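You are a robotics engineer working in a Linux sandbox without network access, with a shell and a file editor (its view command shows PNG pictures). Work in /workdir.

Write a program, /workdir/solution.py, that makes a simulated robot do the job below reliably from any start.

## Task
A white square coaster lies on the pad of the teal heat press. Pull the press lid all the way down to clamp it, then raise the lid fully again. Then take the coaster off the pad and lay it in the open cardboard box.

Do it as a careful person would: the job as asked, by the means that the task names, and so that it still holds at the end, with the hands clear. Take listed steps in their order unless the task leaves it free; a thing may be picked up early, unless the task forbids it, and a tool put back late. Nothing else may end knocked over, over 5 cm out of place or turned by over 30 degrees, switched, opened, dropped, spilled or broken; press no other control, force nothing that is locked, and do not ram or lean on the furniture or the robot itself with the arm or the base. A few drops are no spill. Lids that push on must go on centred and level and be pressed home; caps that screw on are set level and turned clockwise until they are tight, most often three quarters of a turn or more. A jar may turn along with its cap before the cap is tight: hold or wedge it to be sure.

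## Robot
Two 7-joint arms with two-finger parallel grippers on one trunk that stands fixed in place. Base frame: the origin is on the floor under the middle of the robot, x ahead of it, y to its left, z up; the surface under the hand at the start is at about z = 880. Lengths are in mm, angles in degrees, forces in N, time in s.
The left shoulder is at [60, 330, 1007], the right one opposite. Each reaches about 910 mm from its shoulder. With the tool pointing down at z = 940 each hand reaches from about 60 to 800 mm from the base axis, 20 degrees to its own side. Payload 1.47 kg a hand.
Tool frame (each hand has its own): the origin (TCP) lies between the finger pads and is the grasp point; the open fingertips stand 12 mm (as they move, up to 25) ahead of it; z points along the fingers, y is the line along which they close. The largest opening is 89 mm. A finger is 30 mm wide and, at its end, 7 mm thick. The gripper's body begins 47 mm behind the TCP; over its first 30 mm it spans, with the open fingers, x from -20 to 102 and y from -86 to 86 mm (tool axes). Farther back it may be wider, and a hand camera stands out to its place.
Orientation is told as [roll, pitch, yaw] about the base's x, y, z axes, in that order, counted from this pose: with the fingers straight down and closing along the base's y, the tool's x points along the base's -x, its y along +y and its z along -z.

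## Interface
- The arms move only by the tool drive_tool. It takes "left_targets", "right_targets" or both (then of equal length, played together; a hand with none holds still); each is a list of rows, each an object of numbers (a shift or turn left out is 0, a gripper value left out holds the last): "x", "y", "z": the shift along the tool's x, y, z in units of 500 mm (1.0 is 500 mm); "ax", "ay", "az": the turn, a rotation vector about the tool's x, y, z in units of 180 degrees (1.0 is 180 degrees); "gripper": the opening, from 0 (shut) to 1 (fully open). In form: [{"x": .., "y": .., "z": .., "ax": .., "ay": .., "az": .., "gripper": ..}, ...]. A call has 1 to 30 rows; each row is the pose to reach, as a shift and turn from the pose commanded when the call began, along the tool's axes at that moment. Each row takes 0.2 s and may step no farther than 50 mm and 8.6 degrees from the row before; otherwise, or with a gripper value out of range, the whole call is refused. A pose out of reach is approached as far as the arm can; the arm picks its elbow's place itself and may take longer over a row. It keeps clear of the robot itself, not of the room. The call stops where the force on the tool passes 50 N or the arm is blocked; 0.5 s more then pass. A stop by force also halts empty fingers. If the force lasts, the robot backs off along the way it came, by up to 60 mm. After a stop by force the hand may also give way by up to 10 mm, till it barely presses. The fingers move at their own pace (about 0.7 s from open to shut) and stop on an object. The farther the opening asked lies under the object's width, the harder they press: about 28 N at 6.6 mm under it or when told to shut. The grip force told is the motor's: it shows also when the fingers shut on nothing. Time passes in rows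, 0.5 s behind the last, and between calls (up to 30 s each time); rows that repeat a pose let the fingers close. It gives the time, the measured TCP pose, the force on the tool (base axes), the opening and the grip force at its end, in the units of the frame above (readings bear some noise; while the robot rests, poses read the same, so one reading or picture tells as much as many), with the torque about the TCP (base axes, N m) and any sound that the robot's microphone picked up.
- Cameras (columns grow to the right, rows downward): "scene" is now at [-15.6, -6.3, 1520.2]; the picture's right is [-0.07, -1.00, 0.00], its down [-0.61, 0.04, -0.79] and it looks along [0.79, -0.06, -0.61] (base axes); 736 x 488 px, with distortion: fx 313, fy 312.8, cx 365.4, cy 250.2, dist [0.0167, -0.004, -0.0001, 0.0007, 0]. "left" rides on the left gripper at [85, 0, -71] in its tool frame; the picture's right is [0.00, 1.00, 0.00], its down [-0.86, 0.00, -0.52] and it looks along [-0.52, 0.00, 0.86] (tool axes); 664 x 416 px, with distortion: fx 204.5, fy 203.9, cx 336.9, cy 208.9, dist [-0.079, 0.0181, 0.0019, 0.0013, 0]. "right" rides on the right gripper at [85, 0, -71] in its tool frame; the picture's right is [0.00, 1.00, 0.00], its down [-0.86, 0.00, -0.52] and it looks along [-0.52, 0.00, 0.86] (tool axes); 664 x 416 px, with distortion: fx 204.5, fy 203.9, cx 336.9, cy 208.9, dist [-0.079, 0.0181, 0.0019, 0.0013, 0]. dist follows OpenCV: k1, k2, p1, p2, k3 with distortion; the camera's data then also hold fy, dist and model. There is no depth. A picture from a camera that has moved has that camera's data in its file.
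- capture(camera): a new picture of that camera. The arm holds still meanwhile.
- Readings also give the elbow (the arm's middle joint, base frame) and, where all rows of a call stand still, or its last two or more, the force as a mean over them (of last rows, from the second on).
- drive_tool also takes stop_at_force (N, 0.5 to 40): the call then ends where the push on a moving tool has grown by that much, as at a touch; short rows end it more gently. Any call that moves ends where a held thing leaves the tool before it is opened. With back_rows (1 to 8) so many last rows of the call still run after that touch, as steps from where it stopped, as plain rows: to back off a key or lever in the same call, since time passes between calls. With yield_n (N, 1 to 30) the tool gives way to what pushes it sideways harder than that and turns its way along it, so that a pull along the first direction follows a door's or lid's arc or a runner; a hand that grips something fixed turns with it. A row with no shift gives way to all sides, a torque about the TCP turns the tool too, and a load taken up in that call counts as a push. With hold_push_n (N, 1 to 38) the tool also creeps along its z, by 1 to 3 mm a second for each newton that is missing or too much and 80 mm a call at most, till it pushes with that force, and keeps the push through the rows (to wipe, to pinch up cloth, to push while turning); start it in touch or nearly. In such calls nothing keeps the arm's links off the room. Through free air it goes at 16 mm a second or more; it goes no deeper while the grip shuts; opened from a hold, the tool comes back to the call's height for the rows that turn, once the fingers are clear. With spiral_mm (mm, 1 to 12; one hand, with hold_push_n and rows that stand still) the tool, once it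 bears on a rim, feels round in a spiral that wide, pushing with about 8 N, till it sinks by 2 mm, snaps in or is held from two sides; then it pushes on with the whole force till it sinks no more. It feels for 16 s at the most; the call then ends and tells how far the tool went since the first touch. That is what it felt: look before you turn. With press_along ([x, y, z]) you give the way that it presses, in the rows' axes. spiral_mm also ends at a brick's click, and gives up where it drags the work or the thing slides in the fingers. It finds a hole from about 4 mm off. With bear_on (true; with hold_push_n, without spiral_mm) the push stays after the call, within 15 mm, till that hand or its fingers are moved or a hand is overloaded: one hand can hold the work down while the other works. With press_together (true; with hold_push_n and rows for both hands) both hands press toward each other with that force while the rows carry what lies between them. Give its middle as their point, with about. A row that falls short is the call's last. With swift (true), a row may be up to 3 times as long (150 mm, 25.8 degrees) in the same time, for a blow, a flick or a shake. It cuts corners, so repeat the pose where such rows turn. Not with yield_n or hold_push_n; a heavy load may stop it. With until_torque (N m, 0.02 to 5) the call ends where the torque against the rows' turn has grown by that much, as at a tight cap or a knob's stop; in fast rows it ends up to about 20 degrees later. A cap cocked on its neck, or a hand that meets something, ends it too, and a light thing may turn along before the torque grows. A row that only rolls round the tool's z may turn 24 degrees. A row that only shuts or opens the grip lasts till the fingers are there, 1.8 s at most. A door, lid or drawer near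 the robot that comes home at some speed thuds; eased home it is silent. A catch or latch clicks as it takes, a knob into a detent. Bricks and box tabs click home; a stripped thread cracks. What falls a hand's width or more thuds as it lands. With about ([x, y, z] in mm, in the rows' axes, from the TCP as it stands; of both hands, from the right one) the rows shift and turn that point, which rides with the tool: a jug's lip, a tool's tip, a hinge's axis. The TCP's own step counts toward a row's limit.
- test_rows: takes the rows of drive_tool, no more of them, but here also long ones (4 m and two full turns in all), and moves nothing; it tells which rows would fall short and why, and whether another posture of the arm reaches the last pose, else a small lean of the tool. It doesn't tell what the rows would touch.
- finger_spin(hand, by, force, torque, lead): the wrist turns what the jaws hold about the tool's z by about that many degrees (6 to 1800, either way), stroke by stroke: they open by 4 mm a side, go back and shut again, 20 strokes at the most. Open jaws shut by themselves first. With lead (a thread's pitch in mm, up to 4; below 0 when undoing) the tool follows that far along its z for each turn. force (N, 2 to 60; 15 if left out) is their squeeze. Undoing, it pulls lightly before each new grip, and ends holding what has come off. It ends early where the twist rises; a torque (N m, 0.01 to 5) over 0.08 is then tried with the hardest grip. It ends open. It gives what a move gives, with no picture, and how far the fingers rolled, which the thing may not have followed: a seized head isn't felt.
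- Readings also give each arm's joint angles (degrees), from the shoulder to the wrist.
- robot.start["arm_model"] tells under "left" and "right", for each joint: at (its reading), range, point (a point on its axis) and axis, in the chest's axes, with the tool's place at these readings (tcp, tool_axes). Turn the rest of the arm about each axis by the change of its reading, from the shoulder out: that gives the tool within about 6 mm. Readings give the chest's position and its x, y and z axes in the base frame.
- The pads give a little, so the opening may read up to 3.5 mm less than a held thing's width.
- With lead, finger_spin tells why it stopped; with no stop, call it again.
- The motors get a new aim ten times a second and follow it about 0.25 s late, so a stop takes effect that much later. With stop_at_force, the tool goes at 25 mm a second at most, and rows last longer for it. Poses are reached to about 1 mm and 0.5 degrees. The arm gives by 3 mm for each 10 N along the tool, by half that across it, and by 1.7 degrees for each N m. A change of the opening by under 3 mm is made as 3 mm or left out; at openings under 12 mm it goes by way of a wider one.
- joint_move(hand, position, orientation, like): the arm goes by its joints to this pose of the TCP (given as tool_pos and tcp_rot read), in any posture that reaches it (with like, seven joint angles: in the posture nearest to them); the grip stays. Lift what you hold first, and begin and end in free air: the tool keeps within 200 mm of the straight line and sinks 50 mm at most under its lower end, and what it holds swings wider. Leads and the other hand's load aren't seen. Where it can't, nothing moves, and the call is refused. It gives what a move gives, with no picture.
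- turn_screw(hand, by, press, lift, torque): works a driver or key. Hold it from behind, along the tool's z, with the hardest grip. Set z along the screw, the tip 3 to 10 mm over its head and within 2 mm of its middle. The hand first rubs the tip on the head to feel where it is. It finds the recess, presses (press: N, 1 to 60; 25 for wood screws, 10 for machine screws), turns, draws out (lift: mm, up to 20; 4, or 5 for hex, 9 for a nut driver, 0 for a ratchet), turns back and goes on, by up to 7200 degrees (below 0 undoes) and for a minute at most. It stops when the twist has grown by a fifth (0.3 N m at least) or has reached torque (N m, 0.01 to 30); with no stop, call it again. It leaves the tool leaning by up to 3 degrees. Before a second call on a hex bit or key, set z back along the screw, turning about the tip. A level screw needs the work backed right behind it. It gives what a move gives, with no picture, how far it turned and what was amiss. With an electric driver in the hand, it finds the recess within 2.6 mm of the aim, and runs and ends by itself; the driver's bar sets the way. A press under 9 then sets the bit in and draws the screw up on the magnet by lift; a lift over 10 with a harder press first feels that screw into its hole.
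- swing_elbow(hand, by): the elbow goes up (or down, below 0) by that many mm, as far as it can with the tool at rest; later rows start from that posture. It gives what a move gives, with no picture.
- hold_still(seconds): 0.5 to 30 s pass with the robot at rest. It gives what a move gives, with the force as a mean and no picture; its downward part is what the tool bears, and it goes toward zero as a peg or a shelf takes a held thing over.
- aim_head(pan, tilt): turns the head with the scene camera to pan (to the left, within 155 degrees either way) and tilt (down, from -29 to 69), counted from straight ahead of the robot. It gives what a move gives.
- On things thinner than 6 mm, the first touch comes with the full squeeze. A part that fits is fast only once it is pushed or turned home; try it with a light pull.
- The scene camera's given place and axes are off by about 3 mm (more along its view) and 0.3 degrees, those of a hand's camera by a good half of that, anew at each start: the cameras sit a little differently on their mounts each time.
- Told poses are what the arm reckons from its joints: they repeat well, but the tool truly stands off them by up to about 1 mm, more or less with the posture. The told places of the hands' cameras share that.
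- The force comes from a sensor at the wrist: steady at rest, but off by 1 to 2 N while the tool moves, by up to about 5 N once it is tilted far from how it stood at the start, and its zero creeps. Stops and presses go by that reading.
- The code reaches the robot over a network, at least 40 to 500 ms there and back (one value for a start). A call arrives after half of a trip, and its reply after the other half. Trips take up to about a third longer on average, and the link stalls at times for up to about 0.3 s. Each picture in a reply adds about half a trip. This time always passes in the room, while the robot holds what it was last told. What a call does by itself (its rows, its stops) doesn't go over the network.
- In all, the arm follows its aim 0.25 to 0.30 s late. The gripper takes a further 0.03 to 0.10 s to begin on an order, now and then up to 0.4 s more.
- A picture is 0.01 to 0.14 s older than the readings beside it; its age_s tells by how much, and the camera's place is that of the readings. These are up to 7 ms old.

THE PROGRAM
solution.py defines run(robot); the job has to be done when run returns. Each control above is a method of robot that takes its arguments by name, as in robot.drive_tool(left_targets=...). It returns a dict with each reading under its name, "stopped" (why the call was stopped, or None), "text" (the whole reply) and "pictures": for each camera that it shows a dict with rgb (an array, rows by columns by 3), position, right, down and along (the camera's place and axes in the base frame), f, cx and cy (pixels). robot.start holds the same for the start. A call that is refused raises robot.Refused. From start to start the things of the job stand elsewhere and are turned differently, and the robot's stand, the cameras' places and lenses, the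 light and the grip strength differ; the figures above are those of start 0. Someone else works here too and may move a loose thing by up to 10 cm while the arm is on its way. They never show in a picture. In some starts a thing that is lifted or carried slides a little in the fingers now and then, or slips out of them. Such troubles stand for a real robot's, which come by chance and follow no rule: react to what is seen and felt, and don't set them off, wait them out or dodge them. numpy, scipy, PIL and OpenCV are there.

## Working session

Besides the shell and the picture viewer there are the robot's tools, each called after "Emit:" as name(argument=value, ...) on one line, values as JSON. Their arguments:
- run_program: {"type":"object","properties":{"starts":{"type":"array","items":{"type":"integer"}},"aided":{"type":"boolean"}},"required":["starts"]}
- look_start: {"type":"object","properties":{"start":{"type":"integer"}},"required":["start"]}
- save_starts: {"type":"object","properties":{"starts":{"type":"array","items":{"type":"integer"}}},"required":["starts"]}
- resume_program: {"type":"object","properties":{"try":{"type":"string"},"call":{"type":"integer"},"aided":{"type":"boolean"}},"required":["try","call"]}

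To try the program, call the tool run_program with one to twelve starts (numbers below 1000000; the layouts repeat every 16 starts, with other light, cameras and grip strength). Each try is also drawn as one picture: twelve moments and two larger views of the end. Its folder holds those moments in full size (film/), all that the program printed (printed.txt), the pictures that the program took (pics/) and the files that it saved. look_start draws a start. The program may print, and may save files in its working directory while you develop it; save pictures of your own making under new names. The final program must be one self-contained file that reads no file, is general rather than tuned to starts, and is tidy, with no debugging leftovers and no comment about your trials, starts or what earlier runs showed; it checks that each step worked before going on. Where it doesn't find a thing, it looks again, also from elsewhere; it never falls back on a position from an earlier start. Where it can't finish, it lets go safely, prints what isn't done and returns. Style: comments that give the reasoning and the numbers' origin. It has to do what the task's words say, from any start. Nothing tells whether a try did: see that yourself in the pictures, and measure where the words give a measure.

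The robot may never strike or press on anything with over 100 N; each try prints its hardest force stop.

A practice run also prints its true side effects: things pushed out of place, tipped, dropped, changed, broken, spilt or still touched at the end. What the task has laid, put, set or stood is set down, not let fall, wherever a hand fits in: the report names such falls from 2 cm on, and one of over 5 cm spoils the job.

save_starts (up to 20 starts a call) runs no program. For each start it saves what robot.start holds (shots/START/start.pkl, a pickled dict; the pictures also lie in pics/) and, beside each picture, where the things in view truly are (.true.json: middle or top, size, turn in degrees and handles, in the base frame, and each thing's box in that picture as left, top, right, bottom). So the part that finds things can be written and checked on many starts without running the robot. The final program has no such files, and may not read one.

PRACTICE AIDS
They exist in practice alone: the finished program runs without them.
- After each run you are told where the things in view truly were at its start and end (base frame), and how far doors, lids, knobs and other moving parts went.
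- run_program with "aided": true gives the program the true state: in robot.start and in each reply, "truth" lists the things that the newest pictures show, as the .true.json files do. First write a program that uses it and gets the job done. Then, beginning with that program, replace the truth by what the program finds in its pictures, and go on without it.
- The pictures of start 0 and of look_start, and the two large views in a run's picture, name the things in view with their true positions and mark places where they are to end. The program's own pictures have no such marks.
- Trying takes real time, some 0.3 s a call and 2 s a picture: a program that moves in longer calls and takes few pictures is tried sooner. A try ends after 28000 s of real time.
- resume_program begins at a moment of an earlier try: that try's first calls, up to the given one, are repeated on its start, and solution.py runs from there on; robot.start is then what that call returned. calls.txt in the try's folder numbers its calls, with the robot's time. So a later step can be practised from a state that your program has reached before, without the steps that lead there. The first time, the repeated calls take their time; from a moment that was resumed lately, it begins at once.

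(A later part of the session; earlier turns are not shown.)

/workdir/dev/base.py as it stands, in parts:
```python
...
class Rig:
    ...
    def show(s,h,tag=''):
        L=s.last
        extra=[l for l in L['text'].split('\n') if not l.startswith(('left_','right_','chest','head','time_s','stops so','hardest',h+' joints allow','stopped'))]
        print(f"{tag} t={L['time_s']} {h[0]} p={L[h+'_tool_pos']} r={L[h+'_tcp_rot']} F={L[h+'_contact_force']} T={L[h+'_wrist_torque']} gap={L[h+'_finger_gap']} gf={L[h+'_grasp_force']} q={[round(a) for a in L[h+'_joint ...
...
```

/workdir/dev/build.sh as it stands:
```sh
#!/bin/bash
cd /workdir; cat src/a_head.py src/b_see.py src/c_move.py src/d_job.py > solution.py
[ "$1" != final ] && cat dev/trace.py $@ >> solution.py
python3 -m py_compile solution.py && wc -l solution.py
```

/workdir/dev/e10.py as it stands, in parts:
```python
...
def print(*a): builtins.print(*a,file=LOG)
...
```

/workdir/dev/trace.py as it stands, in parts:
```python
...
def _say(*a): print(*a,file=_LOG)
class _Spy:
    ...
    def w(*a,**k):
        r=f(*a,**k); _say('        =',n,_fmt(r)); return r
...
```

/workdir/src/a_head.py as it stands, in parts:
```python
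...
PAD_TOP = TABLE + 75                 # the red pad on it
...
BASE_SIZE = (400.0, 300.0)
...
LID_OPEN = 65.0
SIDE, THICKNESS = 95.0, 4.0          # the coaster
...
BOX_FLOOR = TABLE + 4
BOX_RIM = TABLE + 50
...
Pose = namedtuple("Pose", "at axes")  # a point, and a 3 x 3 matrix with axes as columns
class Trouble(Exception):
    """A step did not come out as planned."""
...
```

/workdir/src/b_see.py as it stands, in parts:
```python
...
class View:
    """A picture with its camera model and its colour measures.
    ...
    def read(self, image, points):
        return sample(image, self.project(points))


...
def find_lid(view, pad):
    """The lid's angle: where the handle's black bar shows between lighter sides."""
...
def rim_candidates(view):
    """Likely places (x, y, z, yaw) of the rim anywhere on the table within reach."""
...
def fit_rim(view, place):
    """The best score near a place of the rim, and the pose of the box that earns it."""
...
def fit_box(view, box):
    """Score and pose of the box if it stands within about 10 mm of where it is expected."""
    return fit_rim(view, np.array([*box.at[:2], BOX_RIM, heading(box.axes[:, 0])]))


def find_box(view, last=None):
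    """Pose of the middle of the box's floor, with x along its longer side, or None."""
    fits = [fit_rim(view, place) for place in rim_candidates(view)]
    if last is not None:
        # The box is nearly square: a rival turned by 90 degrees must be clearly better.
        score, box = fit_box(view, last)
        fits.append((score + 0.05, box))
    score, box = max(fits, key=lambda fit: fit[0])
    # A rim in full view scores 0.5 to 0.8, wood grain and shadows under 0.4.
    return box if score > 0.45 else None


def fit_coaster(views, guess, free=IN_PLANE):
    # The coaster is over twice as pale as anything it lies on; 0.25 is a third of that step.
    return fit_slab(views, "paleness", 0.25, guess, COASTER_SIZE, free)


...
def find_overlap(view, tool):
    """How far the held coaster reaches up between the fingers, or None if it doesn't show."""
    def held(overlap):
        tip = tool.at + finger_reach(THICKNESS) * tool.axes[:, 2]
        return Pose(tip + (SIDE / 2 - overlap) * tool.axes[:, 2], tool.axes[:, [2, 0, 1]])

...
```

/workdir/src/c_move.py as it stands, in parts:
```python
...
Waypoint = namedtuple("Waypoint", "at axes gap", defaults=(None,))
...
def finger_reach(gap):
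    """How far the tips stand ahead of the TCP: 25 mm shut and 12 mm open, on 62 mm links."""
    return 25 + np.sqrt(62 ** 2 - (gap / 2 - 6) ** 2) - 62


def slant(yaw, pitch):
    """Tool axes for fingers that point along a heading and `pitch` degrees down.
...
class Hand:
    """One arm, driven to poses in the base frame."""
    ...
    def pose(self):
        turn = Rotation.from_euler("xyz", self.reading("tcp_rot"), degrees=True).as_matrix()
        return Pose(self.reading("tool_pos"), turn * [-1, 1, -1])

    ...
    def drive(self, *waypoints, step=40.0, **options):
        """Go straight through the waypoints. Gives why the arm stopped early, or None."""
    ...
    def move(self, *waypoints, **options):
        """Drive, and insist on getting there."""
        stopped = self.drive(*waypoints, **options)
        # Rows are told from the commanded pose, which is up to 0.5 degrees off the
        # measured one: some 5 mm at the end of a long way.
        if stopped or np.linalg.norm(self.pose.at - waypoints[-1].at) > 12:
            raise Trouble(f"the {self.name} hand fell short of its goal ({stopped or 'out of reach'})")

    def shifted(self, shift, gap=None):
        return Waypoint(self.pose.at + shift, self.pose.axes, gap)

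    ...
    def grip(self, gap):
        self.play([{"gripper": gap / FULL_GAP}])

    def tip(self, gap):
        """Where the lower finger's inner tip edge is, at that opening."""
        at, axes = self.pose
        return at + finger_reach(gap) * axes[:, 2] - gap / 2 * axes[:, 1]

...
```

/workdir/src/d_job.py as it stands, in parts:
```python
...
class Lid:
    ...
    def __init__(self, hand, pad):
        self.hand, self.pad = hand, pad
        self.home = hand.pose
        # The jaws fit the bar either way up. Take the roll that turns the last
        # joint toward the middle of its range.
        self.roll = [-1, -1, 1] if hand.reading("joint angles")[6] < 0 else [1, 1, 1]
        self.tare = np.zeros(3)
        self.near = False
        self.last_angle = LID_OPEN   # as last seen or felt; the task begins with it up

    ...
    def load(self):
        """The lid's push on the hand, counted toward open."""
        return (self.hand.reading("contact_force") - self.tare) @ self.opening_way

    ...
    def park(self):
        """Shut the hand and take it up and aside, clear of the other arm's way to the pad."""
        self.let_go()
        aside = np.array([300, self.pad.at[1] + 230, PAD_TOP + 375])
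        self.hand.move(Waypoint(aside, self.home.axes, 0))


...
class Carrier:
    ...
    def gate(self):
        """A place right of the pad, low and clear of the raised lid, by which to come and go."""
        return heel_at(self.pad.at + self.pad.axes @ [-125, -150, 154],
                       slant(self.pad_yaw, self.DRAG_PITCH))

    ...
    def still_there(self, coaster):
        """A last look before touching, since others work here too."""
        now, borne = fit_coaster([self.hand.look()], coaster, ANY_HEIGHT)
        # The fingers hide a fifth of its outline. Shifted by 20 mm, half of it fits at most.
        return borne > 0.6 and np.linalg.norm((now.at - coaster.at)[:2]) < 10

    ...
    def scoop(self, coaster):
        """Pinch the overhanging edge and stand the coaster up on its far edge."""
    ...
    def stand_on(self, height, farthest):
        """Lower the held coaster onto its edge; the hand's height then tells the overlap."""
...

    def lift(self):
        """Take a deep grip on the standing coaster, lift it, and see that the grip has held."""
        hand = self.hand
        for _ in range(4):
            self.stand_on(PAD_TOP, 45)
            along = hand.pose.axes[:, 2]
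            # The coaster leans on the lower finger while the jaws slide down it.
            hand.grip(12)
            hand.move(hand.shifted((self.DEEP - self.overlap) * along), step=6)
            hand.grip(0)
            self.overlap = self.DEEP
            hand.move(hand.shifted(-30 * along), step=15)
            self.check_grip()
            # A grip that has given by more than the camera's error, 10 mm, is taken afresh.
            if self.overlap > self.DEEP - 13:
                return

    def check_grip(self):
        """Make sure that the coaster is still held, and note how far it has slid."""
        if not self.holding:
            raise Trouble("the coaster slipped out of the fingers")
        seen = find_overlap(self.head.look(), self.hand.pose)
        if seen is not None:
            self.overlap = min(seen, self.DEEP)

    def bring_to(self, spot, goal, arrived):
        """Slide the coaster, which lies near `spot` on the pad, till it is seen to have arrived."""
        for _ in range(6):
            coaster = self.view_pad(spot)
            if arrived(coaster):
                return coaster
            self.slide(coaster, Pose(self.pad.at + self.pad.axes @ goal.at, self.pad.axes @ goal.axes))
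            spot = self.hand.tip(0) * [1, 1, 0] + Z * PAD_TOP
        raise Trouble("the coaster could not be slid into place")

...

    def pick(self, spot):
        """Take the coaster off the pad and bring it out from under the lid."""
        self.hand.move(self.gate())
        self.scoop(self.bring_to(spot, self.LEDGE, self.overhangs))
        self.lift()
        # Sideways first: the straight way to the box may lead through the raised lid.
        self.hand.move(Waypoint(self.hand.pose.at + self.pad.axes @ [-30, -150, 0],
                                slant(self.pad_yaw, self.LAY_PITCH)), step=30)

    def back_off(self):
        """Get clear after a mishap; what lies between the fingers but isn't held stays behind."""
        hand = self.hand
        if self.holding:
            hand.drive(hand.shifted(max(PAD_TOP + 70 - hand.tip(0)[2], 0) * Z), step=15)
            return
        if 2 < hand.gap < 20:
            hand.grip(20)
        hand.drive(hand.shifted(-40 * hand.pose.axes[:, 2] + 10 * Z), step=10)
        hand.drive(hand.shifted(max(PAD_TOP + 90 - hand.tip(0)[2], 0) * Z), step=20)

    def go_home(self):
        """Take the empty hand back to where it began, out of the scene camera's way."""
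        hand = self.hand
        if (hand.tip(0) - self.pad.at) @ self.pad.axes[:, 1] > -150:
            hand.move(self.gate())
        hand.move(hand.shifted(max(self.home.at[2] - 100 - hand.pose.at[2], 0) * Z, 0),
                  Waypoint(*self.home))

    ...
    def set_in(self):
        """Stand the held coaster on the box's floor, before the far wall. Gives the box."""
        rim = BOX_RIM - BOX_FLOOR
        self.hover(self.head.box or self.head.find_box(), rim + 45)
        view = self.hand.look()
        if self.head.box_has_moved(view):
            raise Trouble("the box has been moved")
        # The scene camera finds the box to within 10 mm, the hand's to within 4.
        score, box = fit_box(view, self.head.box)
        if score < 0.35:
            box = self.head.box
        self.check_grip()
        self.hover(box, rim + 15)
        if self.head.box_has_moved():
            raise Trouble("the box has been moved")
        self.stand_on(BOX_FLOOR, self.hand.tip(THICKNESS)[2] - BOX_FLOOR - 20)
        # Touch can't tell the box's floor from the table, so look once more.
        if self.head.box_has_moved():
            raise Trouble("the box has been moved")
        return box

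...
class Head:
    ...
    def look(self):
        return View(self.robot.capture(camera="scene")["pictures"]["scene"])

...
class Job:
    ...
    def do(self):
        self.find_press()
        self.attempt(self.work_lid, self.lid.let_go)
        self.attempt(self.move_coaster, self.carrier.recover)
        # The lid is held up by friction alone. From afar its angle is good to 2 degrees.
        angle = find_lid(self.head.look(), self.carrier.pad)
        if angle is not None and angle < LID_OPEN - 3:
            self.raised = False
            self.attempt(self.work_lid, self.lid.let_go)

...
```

```bash
cd /workdir; cat > dev/t6.py <<'E'
import glob,pickle,sys,re
exec(open('/workdir/src/a_head.py').read()+open('/workdir/src/b_see.py').read()+open('/workdir/src/c_move.py').read())
def fo(view, tool):
    overlaps = np.arange(-15.0, 80.0)
    ends = tool.at + (finger_reach(THICKNESS) + SIDE - overlaps[:, None]) * tool.axes[:, 2]
    lines = ends[:, None] + np.linspace(-40, 40, 17)[:, None] * tool.axes[:, 0]
    before, beyond = (np.nan_to_num(view.read(view.paleness, lines + step * tool.axes[:, 2])) for step in (-6, 6))
    steps=np.median(before - beyond,axis=1)
    return overlaps[steps.argmax()],steps.max()
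for d in sorted(glob.glob('/workdir/runs/01[3-6]*')):
    o=d[-11:]
    for f in sorted(glob.glob(d+'/*check_grip*.pkl')+glob.glob(d+'/*lift_scene*.pkl')):
        p,L,T=pickle.load(open(f,'rb')); R=Rotation.from_euler('xyz',L['right_tcp_rot'],degrees=True).as_matrix()*[-1,1,-1]
        tool=Pose(np.array(L['right_tool_pos']),R); true=72.4-(np.array(T['coaster with transfer']['centre'])-tool.at)@R[:,2]
        s,c=fo(View(p),tool); o+=f"  {'S' if 'lift_s' in f else ''}{true:.0f}:{s-true:+.0f}({c:.2f})"
    print(o)
E
python3 dev/t6.py
```

```text
013_start53  53:-13(0.44)  53:-16(0.53)
014_start47  S52:+3(0.17)  52:+5(0.39)  50:+6(0.41)
014_start50
014_start54  S52:-7(0.21)  52:-8(0.41)  52:-6(0.40)
014_start56  S52:+21(0.26)  53:-12(0.31)  52:-4(0.40)
014_start58  S52:-6(0.18)  52:-4(0.40)  52:-7(0.39)
014_start61  S52:+27(0.28)  52:-0(0.46)  52:+4(0.43)
015_start50  52:-9(0.35)  51:-7(0.48)
015_start62  53:-0(0.41)  50:-4(0.21)
015_start63  52:-15(0.25)  52:-15(0.39)
015_start64  53:-2(0.32)  52:-4(0.43)
015_start65  22:+4(0.28)  52:+1(0.38)  52:+0(0.27)
015_start67  53:+2(0.32)  52:-17(0.06)
016_start68  52:+3(0.31)  53:+1(0.50)
016_start69  52:-9(0.39)  52:-3(0.32)
016_start70  51:+6(0.21)  52:+4(0.40)
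016_start71  53:+6(0.46)  52:+7(0.57)
016_start72  53:-12(0.32)  52:-9(0.43)
016_start73  52:+7(0.44)  52:+7(0.36)
016_start74  52:-17(0.30)  52:-19(0.22)  52:-20(0.22)  53:-19(0.20)  51:-23(0.33)
016_start75  52:-6(0.29)  51:-6(0.29)
016_start76  53:+0(0.28)  51:+3(0.50)
016_start77  52:-15(0.27)  53:-11(0.36)
```

```bash
cd /workdir; python3 - <<'E'
import glob,pickle,cv2,numpy as np
ims=[]
for f in sorted(glob.glob('runs/01[456]*/*set_in_right.pkl')):
    p=pickle.load(open(f,'rb'))[0]; c=int(p['cx']); ims.append(cv2.resize(p['rgb'][120:380,c-17:c+17],None,fx=2,fy=3))
cv2.imwrite('dev/show.png',np.hstack(ims)[...,::-1])
E
ls runs/011_start43 runs/011_start21 | head -60
```

```text
runs/011_start21:
above_right.pkl
calls.txt
down_right.pkl
end_right.pkl
end_scene.pkl
film
film.png
front_right.pkl
half_right.pkl
lifted_right.pkl
lifted_scene.pkl
log.txt
look_right.pkl
open_left.pkl
over_right.pkl
over_scene.pkl
parked_right.pkl
parked_scene.pkl
pics
pre_left.pkl
printed.txt
rear_right.pkl
shut_right.pkl
slid_right.pkl
solution.py

runs/011_start43:
above_right.pkl
calls.txt
down_right.pkl
end_right.pkl
end_scene.pkl
film
film.png
front_right.pkl
half_right.pkl
lifted_right.pkl
lifted_scene.pkl
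log.txt
look_right.pkl
open_left.pkl
over_right.pkl
over_scene.pkl
parked_right.pkl
parked_scene.pkl
pics
pre_left.pkl
printed.txt
rear_right.pkl
shut_right.pkl
slid_right.pkl
solution.py
```

View /workdir/dev/show.png

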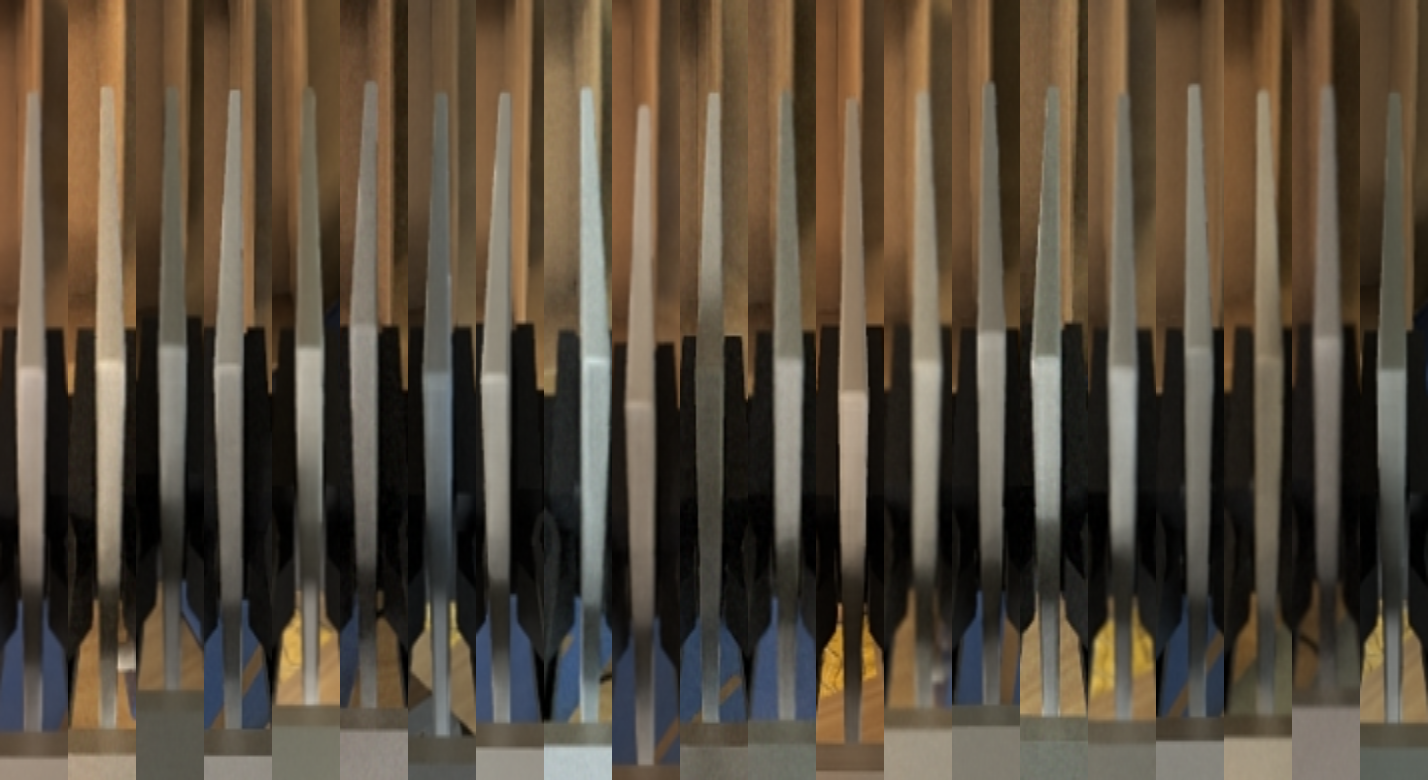

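```bash
cd /workdir; cat > dev/ed.py <<'E'
B='/workdir/src/b_see.py'; D='/workdir/src/d_job.py'; A='/workdir/src/a_head.py'; C='/workdir/src/c_move.py'
def sub(path,a,b):
    s=open(path).read(); assert s.count(a)==1,(path,a,s.count(a)); open(path,'w').write(s.replace(a,b))
def between(path,a,b,new):
    s=open(path).read(); assert s.count(a)==1,(a,s.count(a)); i=s.index(a); j=s.index(b,i+1); open(path,'w').write(s[:i]+new+s[j:])
E
python3 - <<'E'
exec(open('/workdir/dev/ed.py').read())
between(B,'def find_box(view, last=None):','def fit_coaster','''def find_box(view, last=None):
    """Pose of the middle of the box's floor, with x along its longer side, or None."""
    # A rim in full view scores 0.5 to 0.8, wood grain and shadows under 0.4.
    fits = [fit for fit in (fit_rim(view, place) for place in rim_candidates(view)) if fit[0] > 0.45]
    if last is not None:
        # Where it stood before, less will do, as the hand may hide a side. And since the
        # box is nearly square, a rival turned by 90 degrees must be clearly better.
        score, box = fit_box(view, last)
        if score > 0.35:
            fits.append((score + 0.05, box))
    return max(fits, key=lambda fit: fit[0], default=(0, None))[1]


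''')
sub(D,"[:2]) < 10","[:2]) < 14")
sub(D,'''        self.home = hand.pose

    @property
    def pad_yaw''','''        self.misjudged = 0.0         # what the scene camera adds to that
        self.home = hand.pose

    @property
    def pad_yaw''')
between(D,'    def lift(self):','    def bring_to','''    def lift(self):
        """Take a deep grip on the standing coaster, lift it, and see that the grip has held."""
        hand = self.hand
        self.stand_on(PAD_TOP, 20)
        for _ in range(4):
            along = hand.pose.axes[:, 2]
            # The coaster leans on the lower finger while the jaws slide down it.
            hand.grip(12)
            hand.move(hand.shifted((self.DEEP - self.overlap) * along), step=6)
            hand.grip(0)
            self.overlap = self.DEEP
            hand.move(hand.shifted(-30 * along), step=15)
            self.check_grip()
            # A grip that has given by more than the camera's usual error is taken afresh.
            if self.overlap > self.DEEP - 13:
                return
            seen = self.overlap
            self.stand_on(PAD_TOP, 45)
            self.misjudged += seen - self.overlap
        raise Trouble("the coaster keeps sliding in the fingers")

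    def check_grip(self):
        """Make sure that the coaster is still held, and note how far it has slid."""
        if not self.holding:
            raise Trouble("the coaster slipped out of the fingers")
        seen = find_overlap(self.head.look(), self.hand.pose)
        if seen is not None:
            self.overlap = min(seen - self.misjudged, self.DEEP)

''')
between(D,'    def pick(self, spot):','    def back_off','''    def pick(self, spot):
        """Take the coaster off the pad."""
        self.hand.move(self.gate())
        self.scoop(self.bring_to(spot, self.LEDGE, self.overhangs))
        self.lift()

    @property
    def over_press(self):
        return (self.hand.tip(0) - self.pad.at) @ self.pad.axes[:, 1] > -BASE_SIZE[1] / 2

''')
sub(D,"        if (hand.tip(0) - self.pad.at) @ self.pad.axes[:, 1] > -150:\n","        if self.over_press:\n")
sub(D,'''        rim = BOX_RIM - BOX_FLOOR
''','''        if self.over_press:
            # Sideways first: the straight way to the box may lead through the raised lid.
            self.hand.move(Waypoint(self.hand.pose.at + self.pad.axes @ [-30, -150, 0],
                                    slant(self.pad_yaw, self.LAY_PITCH)), step=30)
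        rim = BOX_RIM - BOX_FLOOR
''')
sub(D,'''        # The lid is held up by friction alone. From afar its angle is good to 2 degrees.
        angle = find_lid(self.head.look(), self.carrier.pad)
        if angle is not None and angle < LID_OPEN - 3:''','''        # The lid is held up by friction alone. From afar its angle is good to 3 degrees.
        angle = find_lid(self.head.look(), self.carrier.pad)
        if angle is not None and angle < LID_OPEN - 4:''')
E
cat > dev/drop.py <<'E'

# dev hook: let the coaster fall once, somewhere on its way
import os as _os
_SHARE=int.from_bytes(_os.urandom(2),'big')/65535*1.9
_move=Hand.move; _state={'legs':0,'done':False}
def _mv(self,*w,**o):
    fr=[x.function for x in _ins.stack(0)[1:4]]
    if not _state['done'] and self.name=='right' and 'set_in' in fr:
        s=_SHARE-_state['legs']; _state['legs']+=1
        if s<1:
            _state['done']=True; p=self.pose
            t=Rotation.from_matrix(p.axes.T@w[0].axes).as_rotvec()
            self.drive(Waypoint(p.at+(w[0].at-p.at)*s,p.axes@Rotation.from_rotvec(t*s).as_matrix()),step=30)
            self.grip(8); self.robot.hold_still(seconds=.5)
            _say('DROPPED at',round(_SHARE,2),self.pose.at); self.look(); self.grip(0); self.look()
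            if self.holding: return _move(self,*w,**o)
            raise Trouble('dropped')
    return _move(self,*w,**o)
Hand.move=_mv
if _os.environ.get('X') is None and 'SKIPLID' in 'SKIPLID':
    def _wl(self): self.clamped=self.raised=True; self.lid.park()
    Job.work_lid=_wl
Job.TRIES=2
E
dev/build.sh dev/drop.py
```

```text
1202 solution.py
```

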